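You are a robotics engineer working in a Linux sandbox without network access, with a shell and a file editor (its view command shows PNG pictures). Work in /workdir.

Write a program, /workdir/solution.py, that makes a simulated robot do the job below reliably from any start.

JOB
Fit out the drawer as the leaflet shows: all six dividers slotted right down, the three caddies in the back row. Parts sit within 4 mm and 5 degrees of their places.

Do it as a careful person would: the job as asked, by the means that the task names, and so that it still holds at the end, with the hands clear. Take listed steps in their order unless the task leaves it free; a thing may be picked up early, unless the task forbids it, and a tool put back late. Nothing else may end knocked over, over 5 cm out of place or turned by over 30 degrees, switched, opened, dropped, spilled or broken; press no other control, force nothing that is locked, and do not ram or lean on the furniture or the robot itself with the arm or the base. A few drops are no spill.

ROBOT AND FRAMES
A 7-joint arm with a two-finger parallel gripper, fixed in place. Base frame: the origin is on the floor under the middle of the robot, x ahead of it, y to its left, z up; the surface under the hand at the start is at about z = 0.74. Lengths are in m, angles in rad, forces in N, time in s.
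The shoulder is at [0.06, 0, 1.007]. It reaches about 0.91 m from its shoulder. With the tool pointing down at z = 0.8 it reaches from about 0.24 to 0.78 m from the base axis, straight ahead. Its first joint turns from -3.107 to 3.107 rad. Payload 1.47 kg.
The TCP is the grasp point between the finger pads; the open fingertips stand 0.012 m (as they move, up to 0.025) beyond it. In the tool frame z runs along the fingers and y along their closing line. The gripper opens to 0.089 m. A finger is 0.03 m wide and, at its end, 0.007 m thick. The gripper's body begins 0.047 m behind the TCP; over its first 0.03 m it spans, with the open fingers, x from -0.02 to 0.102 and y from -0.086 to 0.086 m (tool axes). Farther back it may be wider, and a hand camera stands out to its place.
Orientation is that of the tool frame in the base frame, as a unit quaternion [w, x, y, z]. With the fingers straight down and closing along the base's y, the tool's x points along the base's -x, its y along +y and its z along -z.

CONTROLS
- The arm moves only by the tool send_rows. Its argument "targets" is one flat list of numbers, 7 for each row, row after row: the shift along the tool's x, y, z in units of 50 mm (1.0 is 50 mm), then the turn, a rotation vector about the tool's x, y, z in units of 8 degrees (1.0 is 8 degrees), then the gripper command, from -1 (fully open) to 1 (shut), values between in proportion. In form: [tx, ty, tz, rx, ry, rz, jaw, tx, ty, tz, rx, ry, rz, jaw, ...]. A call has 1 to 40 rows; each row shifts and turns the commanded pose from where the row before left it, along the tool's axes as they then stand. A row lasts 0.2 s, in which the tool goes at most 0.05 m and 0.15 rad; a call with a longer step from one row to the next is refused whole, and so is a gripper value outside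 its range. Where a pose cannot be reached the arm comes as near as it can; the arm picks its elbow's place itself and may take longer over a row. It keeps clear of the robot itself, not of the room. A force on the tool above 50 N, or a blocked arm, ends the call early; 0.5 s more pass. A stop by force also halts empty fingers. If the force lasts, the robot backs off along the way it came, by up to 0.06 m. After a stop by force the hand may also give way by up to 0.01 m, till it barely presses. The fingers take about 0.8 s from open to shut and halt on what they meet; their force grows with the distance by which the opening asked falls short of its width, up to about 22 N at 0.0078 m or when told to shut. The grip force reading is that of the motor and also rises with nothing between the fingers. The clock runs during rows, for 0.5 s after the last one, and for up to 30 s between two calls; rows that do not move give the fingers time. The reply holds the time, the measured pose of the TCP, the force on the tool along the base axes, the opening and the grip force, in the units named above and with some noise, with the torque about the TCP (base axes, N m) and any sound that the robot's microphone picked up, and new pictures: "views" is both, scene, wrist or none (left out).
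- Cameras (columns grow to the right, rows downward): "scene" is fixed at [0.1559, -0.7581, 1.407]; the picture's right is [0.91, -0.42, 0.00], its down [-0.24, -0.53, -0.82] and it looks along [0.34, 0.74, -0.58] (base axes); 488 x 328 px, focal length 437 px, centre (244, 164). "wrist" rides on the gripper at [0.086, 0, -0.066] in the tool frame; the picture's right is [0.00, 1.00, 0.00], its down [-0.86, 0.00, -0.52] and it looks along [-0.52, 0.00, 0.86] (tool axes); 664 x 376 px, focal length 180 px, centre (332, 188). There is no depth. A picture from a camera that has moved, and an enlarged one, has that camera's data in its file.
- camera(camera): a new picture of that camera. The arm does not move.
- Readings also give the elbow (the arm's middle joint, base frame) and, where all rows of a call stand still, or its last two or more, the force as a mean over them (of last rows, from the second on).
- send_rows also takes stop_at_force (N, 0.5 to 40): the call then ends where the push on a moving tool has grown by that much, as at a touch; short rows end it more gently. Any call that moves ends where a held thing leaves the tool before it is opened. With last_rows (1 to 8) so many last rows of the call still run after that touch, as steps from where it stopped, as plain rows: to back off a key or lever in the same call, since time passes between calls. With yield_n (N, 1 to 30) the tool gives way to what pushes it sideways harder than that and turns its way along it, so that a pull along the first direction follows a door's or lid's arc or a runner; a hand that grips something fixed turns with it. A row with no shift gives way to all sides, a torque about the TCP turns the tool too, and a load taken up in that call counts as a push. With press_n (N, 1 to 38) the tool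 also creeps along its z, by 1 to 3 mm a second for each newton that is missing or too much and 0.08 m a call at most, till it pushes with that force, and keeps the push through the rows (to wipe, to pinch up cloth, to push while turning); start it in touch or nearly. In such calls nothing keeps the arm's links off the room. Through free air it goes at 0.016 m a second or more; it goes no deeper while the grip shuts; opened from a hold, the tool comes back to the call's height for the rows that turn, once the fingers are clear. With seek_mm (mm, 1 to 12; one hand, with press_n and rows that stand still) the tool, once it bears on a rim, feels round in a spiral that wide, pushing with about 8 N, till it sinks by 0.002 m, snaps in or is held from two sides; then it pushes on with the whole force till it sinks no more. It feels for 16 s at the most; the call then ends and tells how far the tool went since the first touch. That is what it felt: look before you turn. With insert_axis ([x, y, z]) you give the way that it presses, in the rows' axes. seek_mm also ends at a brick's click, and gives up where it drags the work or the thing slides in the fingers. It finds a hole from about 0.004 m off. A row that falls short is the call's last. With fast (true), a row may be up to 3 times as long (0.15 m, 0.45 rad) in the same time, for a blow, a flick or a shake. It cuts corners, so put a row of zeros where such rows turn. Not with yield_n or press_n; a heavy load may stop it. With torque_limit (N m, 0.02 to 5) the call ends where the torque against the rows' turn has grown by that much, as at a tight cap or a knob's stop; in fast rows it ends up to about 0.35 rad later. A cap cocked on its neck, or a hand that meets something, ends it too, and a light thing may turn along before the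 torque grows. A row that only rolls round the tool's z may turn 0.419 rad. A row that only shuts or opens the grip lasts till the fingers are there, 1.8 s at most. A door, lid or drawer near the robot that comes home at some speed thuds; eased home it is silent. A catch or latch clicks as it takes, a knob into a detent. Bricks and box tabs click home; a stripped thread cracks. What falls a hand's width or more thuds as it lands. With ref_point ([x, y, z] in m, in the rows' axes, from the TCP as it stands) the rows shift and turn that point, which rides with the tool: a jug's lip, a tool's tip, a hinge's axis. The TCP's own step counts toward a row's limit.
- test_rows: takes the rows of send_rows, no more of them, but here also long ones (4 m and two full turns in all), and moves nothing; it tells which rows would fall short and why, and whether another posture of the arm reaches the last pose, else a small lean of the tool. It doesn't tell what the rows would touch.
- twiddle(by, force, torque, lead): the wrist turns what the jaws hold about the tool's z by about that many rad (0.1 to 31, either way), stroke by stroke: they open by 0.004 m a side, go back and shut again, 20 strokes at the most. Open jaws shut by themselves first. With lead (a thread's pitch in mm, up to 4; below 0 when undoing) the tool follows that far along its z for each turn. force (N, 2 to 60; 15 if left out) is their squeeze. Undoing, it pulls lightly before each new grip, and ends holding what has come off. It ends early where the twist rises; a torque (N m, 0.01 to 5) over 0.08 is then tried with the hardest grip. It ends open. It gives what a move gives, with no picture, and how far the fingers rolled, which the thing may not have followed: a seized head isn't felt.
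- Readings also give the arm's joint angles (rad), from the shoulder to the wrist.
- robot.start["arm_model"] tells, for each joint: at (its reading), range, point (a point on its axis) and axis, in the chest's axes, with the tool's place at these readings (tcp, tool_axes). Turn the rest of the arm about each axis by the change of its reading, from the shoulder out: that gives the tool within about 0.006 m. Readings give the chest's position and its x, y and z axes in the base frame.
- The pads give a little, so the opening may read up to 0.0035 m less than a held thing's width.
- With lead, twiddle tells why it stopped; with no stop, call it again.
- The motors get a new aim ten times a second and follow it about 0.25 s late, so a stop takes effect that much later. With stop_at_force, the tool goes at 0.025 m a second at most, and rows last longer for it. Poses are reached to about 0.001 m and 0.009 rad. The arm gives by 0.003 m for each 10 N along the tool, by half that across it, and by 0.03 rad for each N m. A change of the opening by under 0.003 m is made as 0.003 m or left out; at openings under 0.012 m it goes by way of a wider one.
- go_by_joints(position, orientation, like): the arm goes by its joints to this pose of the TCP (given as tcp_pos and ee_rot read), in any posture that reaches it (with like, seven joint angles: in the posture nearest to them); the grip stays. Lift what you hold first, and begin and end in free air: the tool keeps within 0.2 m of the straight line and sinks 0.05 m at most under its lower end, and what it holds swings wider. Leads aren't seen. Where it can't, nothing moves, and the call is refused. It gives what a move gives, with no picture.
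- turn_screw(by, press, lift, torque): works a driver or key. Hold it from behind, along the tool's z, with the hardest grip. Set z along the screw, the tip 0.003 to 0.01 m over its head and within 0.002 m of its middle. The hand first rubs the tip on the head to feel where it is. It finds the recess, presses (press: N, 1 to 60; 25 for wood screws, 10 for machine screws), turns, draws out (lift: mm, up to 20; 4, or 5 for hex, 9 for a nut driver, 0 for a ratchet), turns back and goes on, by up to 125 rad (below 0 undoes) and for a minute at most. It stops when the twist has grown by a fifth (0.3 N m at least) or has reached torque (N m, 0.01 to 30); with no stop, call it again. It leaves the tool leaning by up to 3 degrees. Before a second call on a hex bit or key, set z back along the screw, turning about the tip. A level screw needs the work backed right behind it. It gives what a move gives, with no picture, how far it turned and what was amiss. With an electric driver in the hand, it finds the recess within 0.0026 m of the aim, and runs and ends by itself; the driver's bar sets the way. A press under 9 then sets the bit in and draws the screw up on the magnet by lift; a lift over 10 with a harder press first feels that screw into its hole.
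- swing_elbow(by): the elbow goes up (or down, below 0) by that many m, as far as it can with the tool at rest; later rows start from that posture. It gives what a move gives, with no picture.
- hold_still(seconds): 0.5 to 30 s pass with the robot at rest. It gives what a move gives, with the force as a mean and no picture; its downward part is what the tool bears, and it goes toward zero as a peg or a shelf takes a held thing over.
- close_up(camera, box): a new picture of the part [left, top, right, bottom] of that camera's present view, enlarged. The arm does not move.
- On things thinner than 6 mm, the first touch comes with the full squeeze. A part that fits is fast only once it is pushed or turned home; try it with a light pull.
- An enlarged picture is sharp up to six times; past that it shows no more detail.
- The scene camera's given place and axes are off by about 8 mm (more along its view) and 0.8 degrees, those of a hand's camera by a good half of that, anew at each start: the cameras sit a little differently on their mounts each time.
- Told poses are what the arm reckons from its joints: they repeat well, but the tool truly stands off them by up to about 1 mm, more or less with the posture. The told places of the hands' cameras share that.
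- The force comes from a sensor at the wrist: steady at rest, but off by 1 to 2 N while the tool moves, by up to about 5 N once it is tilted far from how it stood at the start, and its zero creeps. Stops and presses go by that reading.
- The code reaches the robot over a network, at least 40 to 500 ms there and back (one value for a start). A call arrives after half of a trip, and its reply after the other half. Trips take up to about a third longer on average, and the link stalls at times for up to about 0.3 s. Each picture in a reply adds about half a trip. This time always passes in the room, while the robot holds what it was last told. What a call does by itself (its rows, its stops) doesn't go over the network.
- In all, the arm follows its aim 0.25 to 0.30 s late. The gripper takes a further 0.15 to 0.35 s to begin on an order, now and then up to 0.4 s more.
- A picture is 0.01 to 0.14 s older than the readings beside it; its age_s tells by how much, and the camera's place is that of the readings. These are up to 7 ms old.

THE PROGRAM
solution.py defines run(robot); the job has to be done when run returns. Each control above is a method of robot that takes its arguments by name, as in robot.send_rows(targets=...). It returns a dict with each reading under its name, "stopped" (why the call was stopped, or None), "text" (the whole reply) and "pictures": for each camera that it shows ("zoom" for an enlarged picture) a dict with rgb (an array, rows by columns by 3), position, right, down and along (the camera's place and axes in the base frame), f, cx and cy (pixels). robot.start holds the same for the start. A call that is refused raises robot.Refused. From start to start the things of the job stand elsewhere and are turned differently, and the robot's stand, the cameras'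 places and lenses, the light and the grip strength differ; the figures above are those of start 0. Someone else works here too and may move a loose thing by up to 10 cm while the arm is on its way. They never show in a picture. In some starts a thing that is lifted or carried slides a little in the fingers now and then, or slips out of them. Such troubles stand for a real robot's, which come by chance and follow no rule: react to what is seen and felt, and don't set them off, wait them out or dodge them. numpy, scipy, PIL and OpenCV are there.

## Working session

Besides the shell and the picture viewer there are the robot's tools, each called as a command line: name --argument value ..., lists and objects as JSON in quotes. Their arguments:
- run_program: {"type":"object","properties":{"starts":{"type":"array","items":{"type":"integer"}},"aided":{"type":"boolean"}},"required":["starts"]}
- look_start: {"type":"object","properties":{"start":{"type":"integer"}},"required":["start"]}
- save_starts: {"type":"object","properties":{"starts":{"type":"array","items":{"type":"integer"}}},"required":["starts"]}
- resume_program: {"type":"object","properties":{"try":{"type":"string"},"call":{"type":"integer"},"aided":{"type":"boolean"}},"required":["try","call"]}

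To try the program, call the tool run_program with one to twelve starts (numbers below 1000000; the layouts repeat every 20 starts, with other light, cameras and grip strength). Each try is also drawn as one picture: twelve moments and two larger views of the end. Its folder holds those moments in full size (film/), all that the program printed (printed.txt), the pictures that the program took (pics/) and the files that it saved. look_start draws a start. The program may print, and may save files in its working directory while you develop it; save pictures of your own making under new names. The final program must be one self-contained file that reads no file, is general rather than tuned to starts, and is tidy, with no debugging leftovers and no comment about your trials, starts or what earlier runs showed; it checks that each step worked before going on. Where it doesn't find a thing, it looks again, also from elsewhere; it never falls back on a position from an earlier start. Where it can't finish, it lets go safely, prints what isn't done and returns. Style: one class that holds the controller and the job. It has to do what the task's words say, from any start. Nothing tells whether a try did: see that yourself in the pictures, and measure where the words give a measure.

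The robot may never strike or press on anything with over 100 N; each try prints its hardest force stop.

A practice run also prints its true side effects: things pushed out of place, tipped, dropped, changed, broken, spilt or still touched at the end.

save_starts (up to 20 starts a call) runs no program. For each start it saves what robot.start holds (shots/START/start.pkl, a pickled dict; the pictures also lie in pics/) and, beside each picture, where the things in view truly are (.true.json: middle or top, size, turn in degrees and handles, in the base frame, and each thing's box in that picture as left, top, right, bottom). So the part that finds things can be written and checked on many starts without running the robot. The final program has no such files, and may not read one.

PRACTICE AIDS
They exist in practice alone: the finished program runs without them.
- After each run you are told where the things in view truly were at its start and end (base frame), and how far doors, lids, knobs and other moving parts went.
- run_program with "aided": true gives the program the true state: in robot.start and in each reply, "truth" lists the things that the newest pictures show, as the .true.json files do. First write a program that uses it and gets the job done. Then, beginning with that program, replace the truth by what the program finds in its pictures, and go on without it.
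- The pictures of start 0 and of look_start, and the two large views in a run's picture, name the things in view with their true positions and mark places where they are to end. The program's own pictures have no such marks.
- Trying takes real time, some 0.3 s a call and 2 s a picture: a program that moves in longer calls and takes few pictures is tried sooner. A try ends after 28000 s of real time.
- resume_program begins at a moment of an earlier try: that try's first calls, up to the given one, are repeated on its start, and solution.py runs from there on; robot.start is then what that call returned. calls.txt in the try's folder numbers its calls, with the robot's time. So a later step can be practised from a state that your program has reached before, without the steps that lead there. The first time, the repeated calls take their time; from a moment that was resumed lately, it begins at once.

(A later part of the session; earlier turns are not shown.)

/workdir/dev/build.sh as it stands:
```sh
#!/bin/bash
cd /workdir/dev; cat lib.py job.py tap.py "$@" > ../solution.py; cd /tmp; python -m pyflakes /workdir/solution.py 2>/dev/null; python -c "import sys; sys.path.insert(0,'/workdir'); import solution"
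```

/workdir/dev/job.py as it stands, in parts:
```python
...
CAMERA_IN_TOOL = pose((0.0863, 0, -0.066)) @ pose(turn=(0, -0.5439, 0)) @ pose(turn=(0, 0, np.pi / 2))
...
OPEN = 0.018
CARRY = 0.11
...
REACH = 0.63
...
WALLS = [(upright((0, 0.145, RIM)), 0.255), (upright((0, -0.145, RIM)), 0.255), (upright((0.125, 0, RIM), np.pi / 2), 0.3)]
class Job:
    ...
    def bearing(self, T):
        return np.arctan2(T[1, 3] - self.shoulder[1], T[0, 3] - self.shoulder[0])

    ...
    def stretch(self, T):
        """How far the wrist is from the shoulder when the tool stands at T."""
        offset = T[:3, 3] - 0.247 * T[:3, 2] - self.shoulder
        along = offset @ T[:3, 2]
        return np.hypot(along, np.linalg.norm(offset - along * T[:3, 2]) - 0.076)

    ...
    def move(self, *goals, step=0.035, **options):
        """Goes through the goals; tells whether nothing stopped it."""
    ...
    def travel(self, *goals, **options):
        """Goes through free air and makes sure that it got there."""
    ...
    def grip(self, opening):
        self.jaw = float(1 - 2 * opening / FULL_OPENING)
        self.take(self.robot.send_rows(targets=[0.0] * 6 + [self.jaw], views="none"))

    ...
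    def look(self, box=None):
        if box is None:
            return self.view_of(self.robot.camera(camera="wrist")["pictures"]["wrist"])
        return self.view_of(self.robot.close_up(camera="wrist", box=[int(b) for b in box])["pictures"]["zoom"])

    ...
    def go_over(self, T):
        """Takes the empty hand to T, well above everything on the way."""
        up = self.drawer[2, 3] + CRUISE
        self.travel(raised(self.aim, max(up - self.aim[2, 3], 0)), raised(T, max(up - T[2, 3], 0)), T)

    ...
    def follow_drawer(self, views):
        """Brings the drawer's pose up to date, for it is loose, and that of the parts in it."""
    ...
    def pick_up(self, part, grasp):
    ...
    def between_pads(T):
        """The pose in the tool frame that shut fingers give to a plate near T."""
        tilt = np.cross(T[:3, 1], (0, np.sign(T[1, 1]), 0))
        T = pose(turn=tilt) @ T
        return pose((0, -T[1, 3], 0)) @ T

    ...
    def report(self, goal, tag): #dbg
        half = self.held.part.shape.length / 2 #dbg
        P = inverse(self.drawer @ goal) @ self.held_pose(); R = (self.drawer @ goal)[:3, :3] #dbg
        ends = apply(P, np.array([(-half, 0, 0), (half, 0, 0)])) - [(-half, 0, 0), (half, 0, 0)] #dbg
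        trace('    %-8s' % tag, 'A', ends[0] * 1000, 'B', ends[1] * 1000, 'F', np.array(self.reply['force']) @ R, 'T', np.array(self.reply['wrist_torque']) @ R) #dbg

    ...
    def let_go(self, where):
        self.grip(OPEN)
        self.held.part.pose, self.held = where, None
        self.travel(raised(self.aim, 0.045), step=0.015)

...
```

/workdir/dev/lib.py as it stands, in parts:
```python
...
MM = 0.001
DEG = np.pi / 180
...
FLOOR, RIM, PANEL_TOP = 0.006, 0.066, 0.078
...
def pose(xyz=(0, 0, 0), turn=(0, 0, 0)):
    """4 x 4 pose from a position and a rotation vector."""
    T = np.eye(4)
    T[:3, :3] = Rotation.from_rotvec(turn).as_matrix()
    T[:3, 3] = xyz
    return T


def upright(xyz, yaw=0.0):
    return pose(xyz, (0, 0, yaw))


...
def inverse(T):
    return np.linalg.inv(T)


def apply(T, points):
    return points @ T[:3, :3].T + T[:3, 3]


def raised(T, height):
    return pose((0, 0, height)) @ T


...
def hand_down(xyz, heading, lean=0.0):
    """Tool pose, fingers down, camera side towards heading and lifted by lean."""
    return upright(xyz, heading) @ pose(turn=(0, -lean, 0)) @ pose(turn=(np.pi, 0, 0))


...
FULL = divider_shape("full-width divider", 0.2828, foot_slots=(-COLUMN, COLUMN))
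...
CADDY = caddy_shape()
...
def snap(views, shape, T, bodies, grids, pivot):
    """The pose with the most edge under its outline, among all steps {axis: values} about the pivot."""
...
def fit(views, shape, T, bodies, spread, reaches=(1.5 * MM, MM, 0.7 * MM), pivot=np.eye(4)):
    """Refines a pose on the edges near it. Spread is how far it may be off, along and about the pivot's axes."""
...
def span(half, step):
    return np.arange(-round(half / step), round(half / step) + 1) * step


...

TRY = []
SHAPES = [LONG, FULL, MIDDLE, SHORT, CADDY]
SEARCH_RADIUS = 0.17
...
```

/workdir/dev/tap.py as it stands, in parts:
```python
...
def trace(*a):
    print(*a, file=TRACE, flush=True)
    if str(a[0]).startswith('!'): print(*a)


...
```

```bash
cd /workdir; cat dev/job.py; cat dev/tap.py
```

```text
# ---------------------------------------------------------------- the job

CAMERA_IN_TOOL = pose((0.0863, 0, -0.066)) @ pose(turn=(0, -0.5439, 0)) @ pose(turn=(0, 0, np.pi / 2))
PICTURE = np.array([664, 376])
OPEN = 0.018
CARRY = 0.11
CRUISE = 0.15
REACH = 0.63
SLIDING = (0.01, 0.01, 0.0005, 0.001, 0.001, 0.05)
FREE = (0.01, 0.01, 0.005, 0.03, 0.02, 0.05)
CALIBRATION_POSES = [(0, 0, 0.25, 0, 0), (0, 0.18, 0.22, 0, 15), (0, 0, 0.22, 70, 10), (-0.03, 0, 0.18, 0, 35),
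                     (0, 0, 0.22, -70, 10), (0, -0.18, 0.22, 0, 15)]
WALLS = [(upright((0, 0.145, RIM)), 0.255), (upright((0, -0.145, RIM)), 0.255), (upright((0.125, 0, RIM), np.pi / 2), 0.3)]


class Job:
    def __init__(self, robot):
        self.robot = robot
        self.take(robot.start)
        self.aim = self.tool.copy()
        self.jaw = -1.0
        self.mount = np.eye(4)
        self.drawer = None
        self.parts = []
        self.held = None
        self.shoulder = np.array(robot.start["chest position"]) + robot.start["arm_model"]["point"][0]

    # ------------------------------------------------------------ moving

    def take(self, reply):
        w, x, y, z = reply["ee_rot"]
        self.reply, self.tool = reply, pose(reply["tcp_pos"], Rotation.from_quat([x, y, z, w]).as_rotvec())

    def bearing(self, T):
        return np.arctan2(T[1, 3] - self.shoulder[1], T[0, 3] - self.shoulder[0])

    def wrist_angle(self, T):
        return wrap(heading_of(T) - self.bearing(T))

    def stretch(self, T):
        """How far the wrist is from the shoulder when the tool stands at T."""
        offset = T[:3, 3] - 0.247 * T[:3, 2] - self.shoulder
        along = offset @ T[:3, 2]
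        return np.hypot(along, np.linalg.norm(offset - along * T[:3, 2]) - 0.076)

    def path(self, a, b, step):
        """Poses from a to b, turning the way that doesn't wind up the wrist."""
        turn = self.wrist_angle(b) - self.wrist_angle(a) + wrap(self.bearing(b) - self.bearing(a))
        rest = untwist(inverse(upright((0, 0, 0), turn) @ a) @ b)[3:]
        count = int(max(np.linalg.norm(b[:3, 3] - a[:3, 3]) / step, (abs(turn) + np.linalg.norm(rest)) / 0.12)) + 1
        poses = []
        for k in np.arange(1, count + 1) / count:
            T = upright((0, 0, 0), k * turn) @ a @ pose(turn=k * rest)
            T[:3, 3] = a[:3, 3] + k * (b[:3, 3] - a[:3, 3])
            poses.append(T)
        return poses

    def move(self, *goals, step=0.035, **options):
        """Goes through the goals; tells whether nothing stopped it."""
        poses = [self.aim]
        for goal in goals:
            poses += self.path(poses[-1], goal, step)
        for first in range(0, len(poses) - 1, 40):
            leg = poses[first:first + 41]
            rows = [np.r_[untwist(inverse(a) @ b) / ([0.05] * 3 + [8 * DEG] * 3), self.jaw] for a, b in zip(leg, leg[1:])]
            self.take(self.robot.send_rows(targets=np.ravel(rows).tolist(), views="none", **options))
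            self.aim = self.tool.copy() if self.reply["stopped"] else leg[-1]
            if self.reply["stopped"]:
                return False
        return True

    def travel(self, *goals, **options):
        """Goes through free air and makes sure that it got there."""
        arrived = self.move(*goals, **options)
        miss = untwist(inverse(self.aim) @ self.tool)
        if not arrived or np.abs(miss[:3]).max() > 4 * MM or np.abs(miss[3:]).max() > 0.04:
            self.aim = self.tool.copy()
            raise RuntimeError(self.reply["stopped"] or "the arm fell short")
        self.aim = self.aim @ twist(0.3 * miss)

    def grip(self, opening):
        self.jaw = float(1 - 2 * opening / FULL_OPENING)
        self.take(self.robot.send_rows(targets=[0.0] * 6 + [self.jaw], views="none"))

    def go_by_joints(self, T):
        x, y, z, w = Rotation.from_matrix(T[:3, :3]).as_quat()
        like = [float(q) for q in (self.bearing(T), -0.2, 0, 2.0, 0, 1.3, -self.wrist_angle(T))]
        self.take(self.robot.go_by_joints(position=T[:3, 3].tolist(), orientation=[w, x, y, z], like=like))
        self.aim = self.tool.copy()

    # ------------------------------------------------------------ looking

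    def view_of(self, picture, on_hand=True):
        axes = np.array([picture[key] for key in ("right", "down", "along")]).T
        told = pose(picture["position"], Rotation.from_matrix(axes).as_rotvec())
        tool = told @ inverse(CAMERA_IN_TOOL)
        return Record(image=cv2.GaussianBlur(picture["rgb"].astype(np.float32), (0, 0), 0.7), told=told, tool=tool,
                      camera=told @ self.mount if on_hand else told, focal=picture["f"],
                      centre=np.array([picture["cx"], picture["cy"]]) - 0.5,
                      bodies=[(hand_boxes(self.reply["opening"]), tool)] * on_hand)

    def look(self, box=None):
        if box is None:
            return self.view_of(self.robot.camera(camera="wrist")["pictures"]["wrist"])
        return self.view_of(self.robot.close_up(camera="wrist", box=[int(b) for b in box])["pictures"]["zoom"])

    def look_at(self, points):
        """An enlarged picture of the part of the view that the points take up."""
        wide = Record(camera=self.tool @ CAMERA_IN_TOOL @ self.mount, focal=self.focal, centre=PICTURE / 2)
        pixels = np.clip(project(wide, points)[0], 0, PICTURE)
        middle, half = (pixels.max(0) + pixels.min(0)) / 2, (pixels.max(0) - pixels.min(0)) / 2 + 12
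        half = PICTURE * np.clip((half / PICTURE).max(), 0.15, 0.5)
        middle = np.clip(middle, half, PICTURE - half)
        return self.look(np.r_[middle - half, middle + half])

    def go_over(self, T):
        """Takes the empty hand to T, well above everything on the way."""
        up = self.drawer[2, 3] + CRUISE
        self.travel(raised(self.aim, max(up - self.aim[2, 3], 0)), raised(T, max(up - T[2, 3], 0)), T)

    def go_to_see(self, eye, heading, lean=15 * DEG):
        """Puts the camera at eye, leaning the hand further where the reach asks for it."""
        for lean in np.arange(lean, 61 * DEG, 5 * DEG):
            T = hand_down(eye, heading, lean) @ pose(-CAMERA_IN_TOOL[:3, 3])
            if self.stretch(T) < REACH:
                break
        self.go_over(T)

    def views_round(self, spot, height=0.24):
        frame, views = upright(spot, self.bearing(pose(spot))), []
        for x, y in ((-0.03, 0), (0.04, -0.08), (0.04, 0.08)):
            eye = apply(frame, np.array((x, y, height)))
            self.go_to_see(eye, self.bearing(pose(eye)))
            views.append(self.look_at(apply(frame, np.array([(-0.14, 0, 0), (0.14, 0, 0), (0, -0.2, 0), (0, 0.2, 0)]))))
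        return views

    def things(self, but=None):
        """The drawer and the parts whose places are known."""
        return [Record(shape=DRAWER, pose=self.drawer)] + [p for p in self.parts if p is not but and p.pose is not None]

    # ------------------------------------------------------------ the drawer and the kit

    def drawer_guesses(self):
        for name, picture in self.robot.start["pictures"].items():
            yield spot_drawer(self.view_of(picture, on_hand=name == "wrist"))
        height = self.robot.start["tcp_pos"][2]
        for bearing in np.array((0, 45, -45, 90, -90)) * DEG:
            self.go_by_joints(upright((0, 0, height), bearing) @ hand_down((0.4, 0, 0), 0, 30 * DEG))
            yield spot_drawer(self.look())

    def find_drawer(self):
        """Finds the drawer, and from six looks at it where the hand's camera truly sits."""
        for guess in self.drawer_guesses():
            if guess.support < 0.6:
                continue
            frame = upright((*guess.pose[:2, 3], TABLE_Z + BOARD), self.bearing(guess.pose))
            views, sightings = [], []
            for k, (x, y, z, turn, lean) in enumerate(CALIBRATION_POSES):
                T = frame @ hand_down((x, y, z), turn * DEG, lean * DEG)
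                self.travel(T) if k else self.go_by_joints(T)
                view = self.look()
                seen = spot_drawer(view)
                if seen.support > 0.65 and np.linalg.norm(seen.pose[:3, 3] - frame[:3, 3]) < 0.08:
                    views.append(view)
                    sightings.append(seen)
                elif not k:
                    break
            if len(views) >= 4:
                mount, drawer, quality = solve_mount(views, sightings)
                trace('cal', len(views), round(quality, 2), untwist(mount) * 1000, untwist(drawer) * 1000) #dbg
                if quality > 0.7:
                    self.mount, self.drawer, self.focal = mount, drawer, views[0].focal
                    return
        raise RuntimeError("the drawer is nowhere to be seen")

    def follow_drawer(self, views):
        """Brings the drawer's pose up to date, for it is loose, and that of the parts in it."""
        loose = [part for part in self.parts if part.pose is not None and part.place is None]
        bodies = bodies_of(loose) + [(p.shape.boxes, p.pose) for p in self.parts if p.place is not None]
        guess = snap(views, DRAWER, self.drawer, bodies, {0: span(0.005, MM), 1: span(0.005, MM)}, np.eye(4))
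        seen = fit(views, DRAWER, guess, bodies, SLIDING)
        if seen.support < 0.6:
            seen = fit(views, DRAWER, self.level(spot_drawer(views[0]).pose), bodies_of(loose), SLIDING, (0.004, 0.002, MM))
        trace('    drawer', untwist(inverse(self.drawer) @ seen.pose) * 1000, '%.2f %d' % (seen.support, seen.count)) #dbg
        if seen.support < 0.6:
            raise RuntimeError("the drawer can't be made out")
        self.drawer = self.level(seen.pose)
        for part in self.parts:
            if part.place is not None:
                part.pose = self.drawer @ part.place

    def level(self, T):
        """The drawer's pose nearest to T that only slides it on its board."""
        offset = inverse(self.drawer) @ T
        return self.drawer @ upright((*offset[:2, 3], 0), yaw_of(offset))

    def survey(self):
        """Looks all round the drawer until every part is found."""
        for x, y in ((0, 0.235), (0, -0.235), (0, 0.33), (0, -0.33), (0.15, 0), (-0.15, 0)):
            missing = [shape for shape, _ in STEPS]
            for part in self.parts:
                missing.pop([shape.name for shape in missing].index(part.shape.name))
            if not missing:
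                return
            spot = apply(self.drawer, np.array((x, y, HEIGHT)))
            for seen in find_standing(self.views_round(spot), spot, missing, self.things(), self.drawer[2, 3]):
                self.parts.append(Record(shape=seen.shape, pose=seen.pose, home=seen.pose, place=None))
                trace('found', seen.shape.name, untwist(inverse(self.drawer) @ seen.pose) * 1000, '%.2f' % seen.support, int(seen.margin)) #dbg

    # ------------------------------------------------------------ one part

    def clear(self, tool, opening, things):
        """Whether the hand has room at that pose."""
        points = apply(tool, hand_points(opening))
        return points[:, 2].min() > self.drawer[2, 3] and not inside(points, bodies_of(things), 1.5 * MM).any()

    def plan(self, part, place):
        """How to hold the part, as the tool's pose in the part's frame, and which way round it is to go in."""
        shape, options = part.shape, []
        turns = [np.eye(4)] + [HALF_TURN] * (not shape.cut_end)
        for lean in (0, 10, 20, 30, 40, 45):
            for side in turns:
                for along in (0, 0.021, 0.03) if shape is MIDDLE else (0,):
                    grasp = side @ hand_down((along, 0, shape.height - shape.grip_depth), 0, lean * DEG)
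                    for goal in (place @ turn for turn in turns):
                        tools = part.pose @ grasp, self.drawer @ goal @ grasp
                        stretch = max(self.stretch(raised(T, height)) for T in tools for height in (0, CARRY))
                        cost = lean + 1000 * along + 5000 * max(stretch - REACH, 0)
                        options.append((cost + 3 * sum(self.wrist_angle(T) ** 2 for T in tools), grasp, goal, tools))
        for cost, grasp, goal, tools in sorted(options, key=lambda option: option[0]):
            if self.clear(tools[0], OPEN, self.things()) and self.clear(tools[1], OPEN, self.things(part)):
                trace('  plan', shape.name, round(cost), untwist(grasp)[:3] * 1000, 'lean', round(np.arccos(-grasp[2, 2]) / DEG)) #dbg
                return grasp, goal
        raise RuntimeError(f"the hand has no room at the {shape.name}")

    def inspect(self, part, grasp):
        """Looks at the part from both sides of where it should be; tells whether it is there."""
        shape, views = part.shape, []
        tool = part.pose @ grasp
        frame = upright(apply(part.pose, np.array((0, 0, shape.height))), heading_of(tool))
        for side in (-1, 1):
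            self.go_to_see(apply(frame, np.array((0.3 * shape.length, side * 0.05, 0.17))), heading_of(tool))
            views.append(self.look_at(apply(part.pose, shape.points)))
        others = self.things(part)
        guess = snap(views, shape, part.pose, bodies_of(others), {0: span(0.005, MM), 1: span(0.005, MM), 2: span(0.004, MM)}, np.eye(4))
        seen = refine(views, shape, guess, others, FREE)
        trace('  inspect', untwist(inverse(part.pose) @ seen.pose) * 1000, '%.2f %d' % (seen.support, seen.count), int(seen.margin)) #dbg
        if seen.support > 0.6:
            part.pose = seen.pose
        return seen.support > 0.6

    def search(self, part):
        """Finds a part again that is not where it was."""
        spot = part.pose[:3, 3].copy()
        spot[2] = self.drawer[2, 3] + HEIGHT
        views = self.views_round(spot)
        for level in (0, FLOOR, -BOARD):
            for seen in find_standing(views, spot, [part.shape], self.things(part), self.drawer[2, 3] + level):
                part.pose = seen.pose
                return
        raise LookupError(f"the {part.shape.name} is nowhere to be seen")

    def pick_up(self, part, grasp):
        self.grip(OPEN)
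        self.go_over(raised(part.pose, 0.045) @ grasp)
        if not self.move(part.pose @ grasp, stop_at_force=6):
            raise RuntimeError(f"the fingers met something on their way to the {part.shape.name}")
        self.grip(0)
        if not 0.003 < self.reply["opening"] < 0.009:
            raise RuntimeError(f"the fingers didn't shut on the {part.shape.name}")
        self.held = Record(part=part, origin=part.pose, pose=self.between_pads(inverse(self.tool) @ part.pose))
        self.check_grip()
        self.travel(raised(self.aim, 0.02), step=0.01)
        self.travel(raised(self.aim, self.drawer[2, 3] + CARRY - self.held_pose()[2, 3]))
        self.check_grip()

    @staticmethod
    def between_pads(T):
        """The pose in the tool frame that shut fingers give to a plate near T."""
        tilt = np.cross(T[:3, 1], (0, np.sign(T[1, 1]), 0))
        T = pose(turn=tilt) @ T
        return pose((0, -T[1, 3], 0)) @ T

    def held_pose(self):
        return self.tool @ self.held.pose

    def check_grip(self):
        """Sees how the part sits in the fingers, where it may have slid."""
        part = self.held.part
        if self.reply["opening"] < 0.003:
            raise RuntimeError(f"the {part.shape.name} slipped out")
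        view = self.look((166, 0, 498, 188) if part.shape.length > 0.15 else (133, 30, 531, 255))
        seen = see_in_hand(view, part.shape, self.held.pose)
        trace('    grip', seen.change * 1000, 'err', seen.error[[0, 2, 4]] * 1000, '%.2f %d' % (seen.support, seen.count)) #dbg
        if seen.support > 0.5:
            self.held.pose = inverse(view.tool) @ seen.pose
        part.pose = self.held_pose()
        depth = apply(inverse(self.held.pose), np.array((0, 0, FINGERTIP)))[2]
        if seen.support <= 0.5 or part.shape.height - depth < 0.015:
            raise RuntimeError(f"the {part.shape.name} sits badly in the fingers")
        return view

    def insert(self, goal):
        """Lowers the held part into its place; a divider goes in one end first."""
        part = self.held.part
        half = part.shape.length / 2
        tilt, lead, push = (0, 0, 0) if part.shape is CADDY else (0.031, 0.0015, -0.0007)

        def at(depth, along=0.0, tilt=0.0):
            end = pose((along + dx - half, dy, RIM - FLOOR - depth), (0, -tilt, 0))
            return self.drawer @ goal @ end @ pose((half, 0, 0)) @ inverse(self.held.pose)

        def short_of_home():
            return (inverse(self.drawer @ goal) @ self.held_pose())[2, 3]

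        for dx, dy in np.array([(0, 0), (0, 0), (0, 0.7), (0, -0.7)]) * MM:
            for height in (CARRY - RIM, 0.008):
                self.travel(at(-height, lead, tilt))
                close = self.check_grip()
                self.follow_drawer([self.look(), close])
            self.travel(at(-0.003, lead, tilt))
            self.report(goal, 'above') #dbg
            entered = self.move(at(0.004, lead, tilt), at(0.004, push, tilt), at(0.004, push), at(0.01, push / 2), step=0.002, stop_at_force=5)
            self.report(goal, 'entered') #dbg
            if entered:
                self.check_grip()
                ends = apply(inverse(self.drawer @ goal) @ self.held_pose(), np.array([(-half, 0, 0), (half, 0, 0)]))
                entered = ends[:, 2].max() < RIM - FLOOR - 0.005
            for limit in (8, 16) * bool(entered):
                self.move(at(RIM - FLOOR + 0.003), step=0.005, stop_at_force=limit)
                self.report(goal, 'down') #dbg
                if short_of_home() > 0.0015:
                    self.check_grip()
                if short_of_home() < 0.0015:
                    return self.let_go(self.drawer @ goal)
            trace('! entry failed', part.shape.name, self.reply['time']) #dbg
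            self.travel(raised(self.aim, RIM - FLOOR + 0.01 - short_of_home()), step=0.01)
            self.check_grip()
        raise RuntimeError(f"the {part.shape.name} doesn't go in")

    def report(self, goal, tag): #dbg
        half = self.held.part.shape.length / 2 #dbg
        P = inverse(self.drawer @ goal) @ self.held_pose(); R = (self.drawer @ goal)[:3, :3] #dbg
        ends = apply(P, np.array([(-half, 0, 0), (half, 0, 0)])) - [(-half, 0, 0), (half, 0, 0)] #dbg
        trace('    %-8s' % tag, 'A', ends[0] * 1000, 'B', ends[1] * 1000, 'F', np.array(self.reply['force']) @ R, 'T', np.array(self.reply['wrist_torque']) @ R) #dbg

    def state(self): #dbg
        return dict(held=self.held and (self.held.part.shape.name, self.held.pose), parts=[(p.shape.name, p.pose) for p in self.parts], tool=self.tool) #dbg

    def let_go(self, where):
        self.grip(OPEN)
        self.held.part.pose, self.held = where, None
        self.travel(raised(self.aim, 0.045), step=0.015)

    def put_down(self):
        """Leaves the hand empty: stands a held part where it came from, or else on a wall of the drawer."""
        if self.held and self.reply["opening"] < 0.003:
            self.held.part.pose, self.held = self.held_pose(), None
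        if not self.held:
            return self.grip(OPEN)
        part, grasp = self.held.part, inverse(self.held.pose)
        if part.shape is CADDY:
            spot = part.home
        elif apart(part.shape, raised(self.held.origin, self.held_pose()[2, 3] - self.held.origin[2, 3]), self.held_pose()) < 0.02:
            spot = self.held.origin
        else:
            spots = [self.drawer @ wall @ turn for wall, length in WALLS if length > part.shape.length for turn in (np.eye(4), HALF_TURN)]
            spot = min(spots, key=lambda T: apart(part.shape, T, self.held_pose()) + 50 * max(self.stretch(T @ grasp) - REACH, 0))
        up = self.drawer[2, 3] + CARRY
        self.travel(raised(self.aim, max(up - self.held_pose()[2, 3], 0)), raised(spot, up - spot[2, 3]) @ grasp, raised(spot, 0.03) @ grasp)
        self.move(raised(spot, -0.006) @ grasp, step=0.005, stop_at_force=8)
        self.let_go(spot)

    def is_home(self, part, place):
        twins = [np.eye(4)] + [HALF_TURN] * (not part.shape.cut_end)
        return min(apart(part.shape, part.pose, self.drawer @ place @ twin) for twin in twins) < 0.003

    def do_step(self, shape, place):
        spare = [part for part in self.parts if part.shape is shape and part.place is None]
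        if not spare:
            raise LookupError(f"no {shape.name} was found")
        part = min(spare, key=lambda part: np.linalg.norm(part.pose[:3, 3] - (self.drawer @ place)[:3, 3]))
        for _ in range(8):
            try:
                self.put_down()
                grasp, goal = self.plan(part, place)
                if not self.inspect(part, grasp):
                    self.search(part)
                    continue
                if self.is_home(part, place):
                    part.place, part.pose = place, self.drawer @ place
                    return
                grasp, goal = self.plan(part, place)
                self.pick_up(part, grasp)
                self.insert(goal)
            except RuntimeError as trouble:
                trace('! trouble', self.reply['time'], shape.name, trouble) #dbg
        raise LookupError(f"the {shape.name} could not be put in")

    def run(self):
        self.find_drawer()
        self.grip(OPEN)
        self.survey()
        for shape, place in STEPS:
            self.do_step(shape, place)


def MAIN(job): #dbg
    try: job.run() #dbg
    except LookupError as e: trace('! GAVE UP', e) #dbg


# ---- development wrapper
import inspect, pickle, sys, time, traceback
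np.set_printoptions(precision=2, suppress=True, linewidth=200)
TRACE = open('trace.txt', 'w')


def trace(*a):
    print(*a, file=TRACE, flush=True)
    if str(a[0]).startswith('!'): print(*a)


class Tap:
    def __init__(s, robot):
        s.robot, s.start, s.Refused, s.log, s.job, s.calls = robot, robot.start, robot.Refused, [], None, 0

    def __getattr__(s, name):
        def call(**k):
            r = getattr(s.robot, name)(**k)
            s.calls += 1
            j = s.job
            tag = '/'.join([f.function for f in inspect.stack(0)[1:8] if f.function not in ('call', 'run', '<module>', 'look', '<listcomp>', '<genexpr>')][::-1])
            if r.get('stopped') or 'heard' in r['text']:
                trace('   stop', s.calls, r.get('time'), tag, r.get('stopped', '') and r['stopped'][:60], [l for l in r['text'].split('\n') if 'heard' in l])
            for cam, p in (r.get('pictures') or {}).items():
                extra = getattr(j, 'state', lambda: {})()
                e = dict(p, tag=tag, cam=cam, call=s.calls, time=r.get('time'), opening=j.reply['opening'], mount=j.mount, drawer=getattr(j, 'drawer', None), truth=r.get('truth'), **extra)
                e['jpg'] = cv2.imencode('.png', e.pop('rgb'))[1]
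                s.log.append(e)
            return r
        return call


def run(robot):
    tap = Tap(robot)
    tap.job = Job(tap)
    t0 = time.process_time()
    try:
        MAIN(tap.job)
    except Exception:
        trace('! CRASH', traceback.format_exc()[-900:])
    finally:
        pickle.dump(tap.log, open('log.pkl', 'wb'))
        trace('! end: calls', tap.calls, 'pics', len(tap.log), 'time', tap.job.reply.get('time'), 'cpu', int(time.process_time() - t0))
```

```bash
cd /workdir/dev; cat t8.py; cat data.py; cat show.py; cat t7.py; ls ../runs; ls ../runs/017_start6
```

```text
from data import *
BY={s.name:s for s in S.SHAPES}
S.SAT=float(sys.argv[1])
def truth_in_hand(e,name):
    best=None
    for t in e['truth'] or []:
        if t['name'].endswith(name):
            loc=S.apply(S.inverse(e['tool']),np.array(t['centre']))*1000
            if best is None or np.linalg.norm(loc)<np.linalg.norm(best): best=loc
    return best
for run in sys.argv[2:]:
    L=load(run); prev=None
    for e in L:
        if not e['tag'].endswith('check_grip'):
            if 'inspect' in e['tag']: prev=None
            continue
        v=view(e); sh=BY[e['held'][0]]
        if prev is None:
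            held=e['held'][1]; pivot=S.pose(S.apply(S.inverse(held),np.array((0,0,0.006))))
            g=S.snap([v],sh,v.tool@held,[],{0:S.span(0.002,0.0005),1:S.span(0.001,0.0002)},pivot)
            f=S.fit([v],sh,g,[],(0.001,0.0005,0.0003,0.001,0.001,0.003),(0.0006,0.0004,0.0003),pivot)
            ref=S.inverse(v.tool)@f.pose; prev=1; t0=truth_in_hand(e,sh.name)
            print('\n',sh.name[:5],'ref',S.untwist(S.inverse(held@pivot)@ref@pivot)*1000,'%.2f %d:'%(f.support,f.count),end=' ')
        f=S.fit([v],sh,v.tool@ref,[],(0.001,0.0001,0.003,0.001,0.02,0.001),(0.0006,0.0004,0.0003),pivot)
        P=sh.points[f.seen[:-1]]; P=P[P[:,2]>=sh.rim-1e-4]
        d=np.linalg.norm(S.apply(f.pose,P)-S.apply(v.tool@ref,P),axis=1).max()*1000
        t=truth_in_hand(e,sh.name)
        print('%.1f/%.2f[%s]'%(d,f.support,'%d'%round(np.linalg.norm(t-t0)) if t is not None else '?'),end=' ')
import sys; sys.path.insert(0,'/workdir/dev')
import pickle, json, glob, time, numpy as np, cv2
import lib as S
from show import *
np.set_printoptions(precision=2,suppress=True,linewidth=170)
CAMERA_IN_TOOL = S.pose((0.0863, 0, -0.066)) @ S.pose(turn=(0, -0.5439, 0)) @ S.pose(turn=(0, 0, np.pi / 2))
def view(e,mount=None,hand=True,opening=None):
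    told=np.eye(4); told[:3,:3]=S.Rotation.from_matrix(np.array([e[k] for k in ('right','down','along')]).T).as_matrix(); told[:3,3]=e['position']
    if mount is None: mount=e.get('mount',np.eye(4))
    tool=told@S.inverse(CAMERA_IN_TOOL)
    return S.Record(rgb=e['rgb'],image=cv2.GaussianBlur(e['rgb'].astype('f4'),(0,0),0.7),told=told,tool=tool,camera=told@mount,focal=e['f'],centre=np.array([e['cx'],e['cy']])-.5,
        bodies=[(S.hand_boxes(e.get('opening',opening)),tool)] if hand else [])
def true_drawer(truth):
    T={t['name']:t for t in truth}
    if 'grooved drawer' in T:
        f=T['grooved drawer']; return S.upright((*f['centre'][:2],0.749),f['yaw']*S.DEG+np.pi/2)@S.pose((0.0175,0,0))
    f=T['full-width divider']; return S.upright((*f['centre'][:2],0.749),f['yaw']*S.DEG)@S.pose((0.012,-0.187,0))
def load(f):
    L=pickle.load(open(f if f.endswith('pkl') else f'/workdir/runs/{f}/log.pkl','rb'))
    for e in L:
        if 'jpg' in e: e['rgb']=cv2.imdecode(e['jpg'],1)
    return L
SH={'long divider':S.LONG,'full-width divider':S.FULL,'middle divider':S.MIDDLE,'short divider':S.SHORT,'oak caddy':S.CADDY}
def true_parts(truth):
    return [(SH[t['name']],S.upright((*t['centre'][:2],0.749),t['yaw']*S.DEG+(t['name']=='oak caddy')*np.pi/2)) for t in truth if t['name'] in SH]
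import sys, pickle
sys.path.insert(0,'/workdir')
import numpy as np, cv2
def tile(ims, cols):
    h=max(i.shape[0] for i in ims); w=max(i.shape[1] for i in ims)
    rows=(len(ims)+cols-1)//cols
    out=np.zeros((rows*h,cols*w,3),np.uint8)
    for k,i in enumerate(ims):
        if i.ndim==2: i=np.dstack([i]*3)
        out[k//cols*h:k//cols*h+i.shape[0],k%cols*w:k%cols*w+i.shape[1]]=np.clip(i,0,255)
    return out
def save(name,im): cv2.imwrite('/workdir/v/'+name+'.png',np.clip(im,0,255).astype(np.uint8)[...,::-1] if im.ndim==3 else np.clip(im,0,255).astype(np.uint8))
def outline(S,im,view,shape,T,bodies=(),colour=(0,255,0),k=1):
    P=S.apply(T,shape.points); px,d=S.project(view,P)
    ok=~S.hidden(P,view.camera[:3,3],list(bodies)+[(shape.boxes,T)]+view.bodies)&(d>0.02)
    for p in px[ok]:
        if abs(p).max()<5000: cv2.circle(im,(int(((p[0]+.5)*k-.5)*16),int(((p[1]+.5)*k-.5)*16)),12,colour,-1,cv2.LINE_AA,4)
    return im
from data import *
BY={s.name:s for s in S.SHAPES}
ims=[]
for run,ids in (('017_start7',(0,1,2,3)),('017_start6',(0,1,2,3))):
    L=[e for e in load(run) if e['tag'].endswith('check_grip')]
    for i in ids:
        e=L[i]; v=view(e); sh=BY[e['held'][0]]
        ims.append(outline(S,e['rgb'].copy(),v,sh,v.tool@L[0]['held'][1]))
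L=[e for e in load('017_start6') if e['tag'].endswith('check_grip') and e['held'][0].startswith('full')]
e=L[3]; v=view(e); ims.append(outline(S,e['rgb'].copy(),v,S.FULL,v.tool@L[0]['held'][1]))
save('p_raw',tile(ims,3))
002_start5
003_start5
004_start5
005_start5
006_start5
007_start5
008_start5
009_start5
010_start5
011_start5
012_start0
012_start1
012_start2
012_start3
012_start4
012_start6
012_start7
012_start8
013_start0
013_start1
013_start10
013_start11
013_start12
013_start13
013_start14
013_start15
013_start2
013_start3
013_start4
013_start9
014_start1
014_start10
014_start14
014_start16
014_start17
014_start3
014_start4
014_start9
015_start8
016_start0
016_start1
016_start10
016_start11
016_start2
016_start3
016_start4
016_start5
016_start6
016_start7
016_start8
016_start9
017_start6
017_start7
calls.txt
film
film.png
log.pkl
pics
printed.txt
solution.py
trace.txt
```

```bash
cd /workdir/dev; python - <<'EOF'
import re
s=open('job.py').read()
a=s.index("    def pick_up(self, part, grasp):"); b=s.index("    def report(self, goal, tag)")
new='''    def pick_up(self, part, grasp):
        self.grip(OPEN)
        self.go_over(raised(part.pose, 0.045) @ grasp)
        if not self.move(part.pose @ grasp, stop_at_force=6):
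            raise RuntimeError(f"the fingers met something on their way to the {part.shape.name}")
        self.grip(0)
        if not 0.003 < self.reply["opening"] < 0.009:
            raise RuntimeError(f"the fingers didn't shut on the {part.shape.name}")
        self.held = Record(part=part, origin=part.pose, pose=between_pads(inverse(self.tool) @ part.pose))
        view = self.look(self.grip_box())
        self.held.pose = inverse(view.tool) @ settle_in_hand(view, part.shape, self.held.pose)
        self.travel(raised(self.aim, 0.02), step=0.01)
        self.travel(raised(self.aim, self.drawer[2, 3] + CARRY - self.held_pose()[2, 3]))
        self.check_grip()

    def held_pose(self):
        return self.tool @ self.held.pose

    def grip_box(self):
        return (166, 0, 498, 188) if self.held.part.shape.length > 0.15 else (133, 30, 531, 255)

    def check_grip(self):
        """Makes sure that the part still sits in the fingers as it did."""
        shape = self.held.part.shape
        if self.reply["opening"] < 0.003:
            raise RuntimeError(f"the {shape.name} slipped out")
        view = self.look(self.grip_box())
        slide, support = slide_in_hand(view, shape, self.held.pose)
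        trace('    grip %.1f %.2f' % (slide * 1000, support), self.true_held()) #dbg
        if slide > 0.0035 or support < 0.65:
            raise RuntimeError(f"the {shape.name} slid in the fingers")
        return view

    def true_held(self): #dbg
        L = [apply(inverse(self.held_pose()), np.array(t['centre'])) * 1000 for t in self.robot.truth or [] if t['name'].endswith(self.held.part.shape.name)] #dbg
        return min(L, key=np.linalg.norm) if L else '' #dbg

    def insert(self, goal):
        """Lowers the held part into its place; a divider goes in one end first."""
        part = self.held.part
        half, deep = part.shape.length / 2, RIM - FLOOR
        tilt, lead, push = (0, 0, 0) if part.shape is CADDY else (0.031, 0.0015, -0.0007)

        def at(depth, along=0.0, tilt=0.0):
            end = pose((along + dx - half, dy, deep - depth), (0, -tilt, 0))
            return self.drawer @ goal @ end @ pose((half, 0, 0)) @ inverse(self.held.pose)

        def short_of_home():
            return (inverse(self.drawer @ goal) @ self.held_pose())[2, 3]

        for dx, dy in np.array([(0, 0), (0, 0.7), (0, -0.7)]) * MM:
            for height in (CARRY - RIM, 0.008):
                self.travel(at(-height, lead, tilt))
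                close = self.check_grip()
                self.follow_drawer([self.look(), close])
            self.travel(at(-0.003, lead, tilt))
            self.report(goal, 'above') #dbg
            entered = self.move(at(0.004, lead, tilt), at(0.004, push, tilt), at(0.004, push), at(0.01, push / 2), step=0.002, stop_at_force=5)
            self.report(goal, 'entered') #dbg
            if entered:
                self.check_grip()
                for limit in (8, 16):
                    if short_of_home() > 0.0015:
                        self.move(at(deep + 0.003), step=0.005, stop_at_force=limit)
                        self.report(goal, 'down') #dbg
                if short_of_home() < 0.008:
                    return self.let_go(self.drawer @ goal)
            trace('! entry failed', part.shape.name, self.reply['time'], round(short_of_home() * 1000)) #dbg
            self.travel(raised(self.aim, deep + 0.015 - short_of_home()), step=0.01)
            self.check_grip()
        raise RuntimeError(f"the {part.shape.name} doesn't go in")

'''
s=s[:a]+new+s[b:]
s=s.replace('''        for lean in np.arange(lean, 61 * DEG, 5 * DEG):
            T = hand_down(eye, heading, lean) @ pose(-CAMERA_IN_TOOL[:3, 3])
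            if self.stretch(T) < REACH:
                break
        self.go_over(T)
''','''        inward = upright((0, 0, 0), self.bearing(pose(eye)))[:3, 0] * -0.01
        options = [(extra + 4 * k, hand_down(eye + k * inward, heading, lean + extra * DEG) @ pose(-CAMERA_IN_TOOL[:3, 3]))
                   for k in range(25) for extra in range(0, 41, 5)]
        self.go_over(min(options, key=lambda option: option[0] + 1e5 * max(self.stretch(option[1]) - REACH, 0))[1])
''').replace('leaning the hand further where the reach asks for it','or as near to it as the reach allows')
s=s.replace('''        up = self.drawer[2, 3] + CARRY
        self.travel(raised(self.aim, max(up - self.held_pose()[2, 3], 0)), raised(spot, up - spot[2, 3]) @ grasp, raised(spot, 0.03) @ grasp)
''','''        up = self.drawer[2, 3] + CARRY + 0.02
        self.travel(raised(self.aim, max(up - self.held_pose()[2, 3], 0)), raised(spot, up - spot[2, 3]) @ grasp, raised(spot, 0.045) @ grasp)
''')
s=s.replace('''WALLS = [(upright((0, 0.145, RIM)), 0.255), (upright((0, -0.145, RIM)), 0.255), (upright((0.125, 0, RIM), np.pi / 2), 0.3)]''','''WALLS = [upright((0.02, 0.145, RIM)), upright((0.02, -0.145, RIM)), upright((0.125, 0, RIM), np.pi / 2),
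         upright((-0.124, 0, RIM), np.pi / 2)]''')
s=s.replace("for wall, length in WALLS if length > part.shape.length for turn","for wall in WALLS for turn")
open('job.py','w').write(s)
s=open('lib.py').read()
s=s.replace('''TRY = []
''','''def between_pads(T):
    """The pose in the tool frame that shut fingers give to a plate near T."""
    T = pose(turn=np.cross(T[:3, 1], (0, np.sign(T[1, 1]), 0))) @ T
    return pose((0, -T[1, 3], 0)) @ T


def pads_in(held):
    return pose(apply(inverse(held), np.array((0, 0, 0.006))))


def settle_in_hand(view, shape, held):
    """Corrects the pose of a part that has just been gripped by what the camera sees of it."""
    grids = {0: span(0.002 * (shape is not FULL), 0.5 * MM), 1: span(MM, 0.2 * MM)}
    guess = snap([view], shape, view.tool @ held, [], grids, pads_in(held))
    spread = (MM, 0.5 * MM, 0.3 * MM, 0.001, 0.001, 0.003)
    return fit([view], shape, guess, [], spread, CLOSE, pads_in(held)).pose


def slide_in_hand(view, shape, held):
    """How far a held part's top has moved in the fingers, and how well its edges bear that out."""
    expected = view.tool @ held
    seen = fit([view], shape, expected, [], (MM, 0.1 * MM, 3 * MM, 0.001, 0.02, 0.001), CLOSE, pads_in(held))
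    top = np.array([(x, 0, shape.height) for x in (0, min(shape.length / 2, 0.1) * np.sign(held[0, 0]))])
    return np.linalg.norm(apply(seen.pose, top) - apply(expected, top), axis=1).max(), seen.support


CLOSE = (0.6 * MM, 0.4 * MM, 0.3 * MM)
TRY = []
''')
open('lib.py','w').write(s)
s=open('tap.py').read()
s=s.replace("            s.calls += 1\n","            s.calls += 1\n            if r.get('pictures'): s.truth = r.get('truth')\n").replace("[], None, 0\n","[], None, 0\n        s.truth = None\n")
open('tap.py','w').write(s)
EOF
./build.sh
```

```text
(no output)
```

run_program --starts '[7,6,5,8]' --aided true

```text
start 7: the program ran to its end; ended at 483 s after 315 calls; force stops 0; side effects: none; picture: runs/018_start7/film.png
truly, at the start (base frame, m): long divider middle [0.337, 0.511, 0.777], turned 45.0 degrees; long divider middle [0.366, 0.483, 0.777], turned 45.0 degrees; full-width divider middle [0.394, 0.454, 0.777], turned 45.0 degrees; middle divider middle [0.661, 0.188, 0.777], turned 45.0 degrees; short divider middle [0.632, 0.11, 0.777], turned 45.0 degrees; short divider middle [0.738, 0.216, 0.777], turned 45.0 degrees; oak caddy middle [0.645, 0.04, 0.788], turned 45.0 degrees; oak caddy middle [0.727, 0.122, 0.788], turned 45.0 degrees; oak caddy middle [0.809, 0.204, 0.788], turned 45.0 degrees; grooved drawer middle [0.522, 0.318, 0.788], turned -45.0 degrees; parts board middle [0.537, 0.311, 0.751], turned -45.0 degrees
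truly, at the end (base frame, m): long divider middle [0.568, 0.298, 0.783], turned 45.0 degrees; long divider middle [0.502, 0.365, 0.783], turned 45.0 degrees; full-width divider middle [0.576, 0.372, 0.783], turned -45.0 degrees; middle divider middle [0.502, 0.364, 0.783], turned -45.0 degrees; short divider middle [0.428, 0.356, 0.783], turned -45.0 degrees; short divider middle [0.559, 0.225, 0.783], turned 135.0 degrees; oak caddy middle [0.664, 0.329, 0.794], turned 135.0 degrees; oak caddy middle [0.598, 0.396, 0.794], turned 135.0 degrees; oak caddy middle [0.532, 0.462, 0.794], turned 135.0 degrees; grooved drawer middle [0.522, 0.318, 0.788], turned -45.0 degrees; parts board middle [0.537, 0.311, 0.751], turned -45.0 degrees; drawer leaflet middle [0.846, 0.59, 0.873], turned -42.0 degrees; orange t-shirt middle [0.86, 0.018, 0.759], its own corners (two of the hem, then the upper outer ends) [[0.877, 0.101, 0.742], [0.899, 0.107, 0.742], [0.921, 0.009, 0.741], [0.938, 0.029, 0.742]], the middle of its top edge [0.8, -0.057, 0.761], 23% lying open
! entry failed long divider 140.3 56
! entry failed caddy 460.4 57
! end: calls 315 pics 121 time 482.8 cpu 36

start 6: the program ran to its end; ended at 387 s after 291 calls; force stops 0; side effects: none; picture: runs/018_start6/film.png
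truly, at the start (base frame, m): long divider middle [0.4, 0.272, 0.777], turned 0.0 degrees; long divider middle [0.4, 0.232, 0.777], turned 0.0 degrees; full-width divider middle [0.4, 0.192, 0.777], turned 0.0 degrees; middle divider middle [0.4, -0.185, 0.777], turned 0.0 degrees; short divider middle [0.325, -0.22, 0.777], turned 0.0 degrees; short divider middle [0.475, -0.22, 0.777], turned 0.0 degrees; oak caddy middle [0.284, -0.279, 0.788], turned 0.0 degrees; oak caddy middle [0.4, -0.279, 0.788], turned 0.0 degrees; oak caddy middle [0.516, -0.279, 0.788], turned 0.0 degrees; grooved drawer middle [0.394, 0.005, 0.788], turned -90.0 degrees; parts board middle [0.4, -0.01, 0.751], turned -90.0 degrees; orange t-shirt middle [0.42, -0.445, 0.759], its own corners (two of the hem, then the upper outer ends) [[0.492, -0.399, 0.742], [0.511, -0.41, 0.742], [0.458, -0.495, 0.741], [0.484, -0.493, 0.742]], the middle of its top edge [0.325, -0.456, 0.761], 23% lying open
truly, at the end (base frame, m): long divider middle [0.412, -0.042, 0.783], turned 0.0 degrees; long divider middle [0.412, 0.052, 0.783], turned 0.0 degrees; full-width divider middle [0.47, 0.005, 0.783], turned 90.0 degrees; middle divider middle [0.412, 0.051, 0.783], turned -90.0 degrees; short divider middle [0.354, 0.099, 0.783], turned -90.0 degrees; short divider middle [0.354, -0.087, 0.783], turned 90.0 degrees; oak caddy middle [0.343, -0.31, 0.776], turned -7.0 degrees; oak caddy middle [0.5, 0.005, 0.794], turned 90.0 degrees; oak caddy middle [0.502, 0.1, 0.794], turned 90.0 degrees; grooved drawer middle [0.393, 0.005, 0.788], turned -90.0 degrees; parts board middle [0.4, -0.01, 0.751], turned -90.0 degrees; orange t-shirt middle [0.42, -0.445, 0.759], its own corners (two of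 the hem, then the upper outer ends) [[0.492, -0.399, 0.742], [0.511, -0.41, 0.742], [0.458, -0.495, 0.741], [0.484, -0.493, 0.742]], the middle of its top edge [0.325, -0.456, 0.761], 22% lying open; drawer leaflet middle [0.817, -0.03, 0.873], turned -94.0 degrees
! trouble 375.7 caddy stopped in row 7: the held thing left the tool; the commanded pose is now the measured one
! GAVE UP the caddy is nowhere to be seen
! end: calls 291 pics 109 time 387.1 cpu 41

start 5: the program ran to its end; ended at 427 s after 295 calls; force stops 0; side effects: none; picture: runs/018_start5/film.png
truly, at the start (base frame, m): long divider middle [0.4, 0.272, 0.777], turned 0.0 degrees; long divider middle [0.4, 0.232, 0.777], turned 0.0 degrees; full-width divider middle [0.4, 0.192, 0.777], turned 0.0 degrees; middle divider middle [0.4, -0.185, 0.777], turned 0.0 degrees; short divider middle [0.325, -0.22, 0.777], turned 0.0 degrees; short divider middle [0.475, -0.22, 0.777], turned 0.0 degrees; oak caddy middle [0.284, -0.279, 0.788], turned 0.0 degrees; oak caddy middle [0.4, -0.279, 0.788], turned 0.0 degrees; oak caddy middle [0.516, -0.279, 0.788], turned 0.0 degrees; grooved drawer middle [0.394, 0.005, 0.788], turned -90.0 degrees; parts board middle [0.4, -0.01, 0.751], turned -90.0 degrees; drawer leaflet middle [0.735, -0.089, 0.873], turned -87.0 degrees
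truly, at the end (base frame, m): long divider middle [0.412, -0.041, 0.783], turned 0.0 degrees; long divider middle [0.412, 0.052, 0.783], turned 0.0 degrees; full-width divider middle [0.47, 0.005, 0.783], turned 90.0 degrees; middle divider middle [0.412, 0.051, 0.783], turned -90.0 degrees; short divider middle [0.354, 0.098, 0.783], turned -90.0 degrees; short divider middle [0.354, -0.088, 0.783], turned 90.0 degrees; oak caddy middle [0.501, -0.089, 0.794], turned 90.0 degrees; oak caddy middle [0.502, 0.005, 0.794], turned 90.0 degrees; oak caddy middle [0.503, 0.099, 0.794], turned 90.0 degrees; grooved drawer middle [0.394, 0.005, 0.788], turned -90.0 degrees; parts board middle [0.4, -0.01, 0.751], turned -90.0 degrees; drawer leaflet middle [0.735, -0.089, 0.873], turned -87.0 degrees; orange t-shirt middle [0.42, -0.445, 0.759], its own corners (two of the hem, then the upper outer ends) [[0.492, -0.399, 0.742], [0.511, -0.41, 0.742], [0.458, -0.495, 0.741], [0.484, -0.493, 0.742]], the middle of its top edge [0.325, -0.456, 0.761], 23% lying open
! end: calls 295 pics 111 time 427.0 cpu 36

start 8: the program ran to its end; ended at 371 s after 295 calls; force stops 0; side effects: none; picture: runs/018_start8/film.png
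truly, at the start (base frame, m): long divider middle [0.161, 0.546, 0.777], turned 45.0 degrees; long divider middle [0.189, 0.518, 0.777], turned 45.0 degrees; full-width divider middle [0.217, 0.49, 0.777], turned 45.0 degrees; middle divider middle [0.484, 0.223, 0.777], turned 45.0 degrees; short divider middle [0.456, 0.145, 0.777], turned 45.0 degrees; short divider middle [0.562, 0.252, 0.777], turned 45.0 degrees; oak caddy middle [0.468, 0.075, 0.788], turned 45.0 degrees; oak caddy middle [0.55, 0.157, 0.788], turned 45.0 degrees; oak caddy middle [0.632, 0.239, 0.788], turned 45.0 degrees; grooved drawer middle [0.345, 0.353, 0.788], turned -45.0 degrees; parts board middle [0.36, 0.347, 0.751], turned -45.0 degrees; orange t-shirt middle [0.065, 0.671, 0.757], its own corners (two of the hem, then the upper outer ends) [[0.006, 0.553, 0.742], [-0.044, 0.547, 0.742], [-0.017, 0.691, 0.741], [-0.038, 0.673, 0.741]], the middle of its top edge [0.159, 0.735, 0.742], 25% lying open
truly, at the end (base frame, m): long divider middle [0.391, 0.333, 0.783], turned 45.0 degrees; long divider middle [0.325, 0.399, 0.783], turned 45.0 degrees; full-width divider middle [0.399, 0.407, 0.783], turned 135.0 degrees; middle divider middle [0.326, 0.398, 0.783], turned -45.0 degrees; short divider middle [0.252, 0.39, 0.783], turned -45.0 degrees; short divider middle [0.382, 0.26, 0.783], turned 135.0 degrees; oak caddy middle [0.487, 0.362, 0.794], turned 135.0 degrees; oak caddy middle [0.421, 0.429, 0.794], turned 135.0 degrees; oak caddy middle [0.355, 0.496, 0.794], turned 135.0 degrees; grooved drawer middle [0.345, 0.353, 0.788], turned -45.0 degrees; parts board middle [0.36, 0.347, 0.751], turned -45.0 degrees; drawer leaflet middle [0.684, 0.505, 0.873],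 turned -47.0 degrees; orange t-shirt middle [0.683, 0.053, 0.759], its own corners (two of the hem, then the upper outer ends) [[0.701, 0.136, 0.742], [0.722, 0.142, 0.742], [0.744, 0.045, 0.741], [0.761, 0.065, 0.742]], the middle of its top edge [0.623, -0.022, 0.761], 23% lying open
! end: calls 295 pics 111 time 371.2 cpu 35
```

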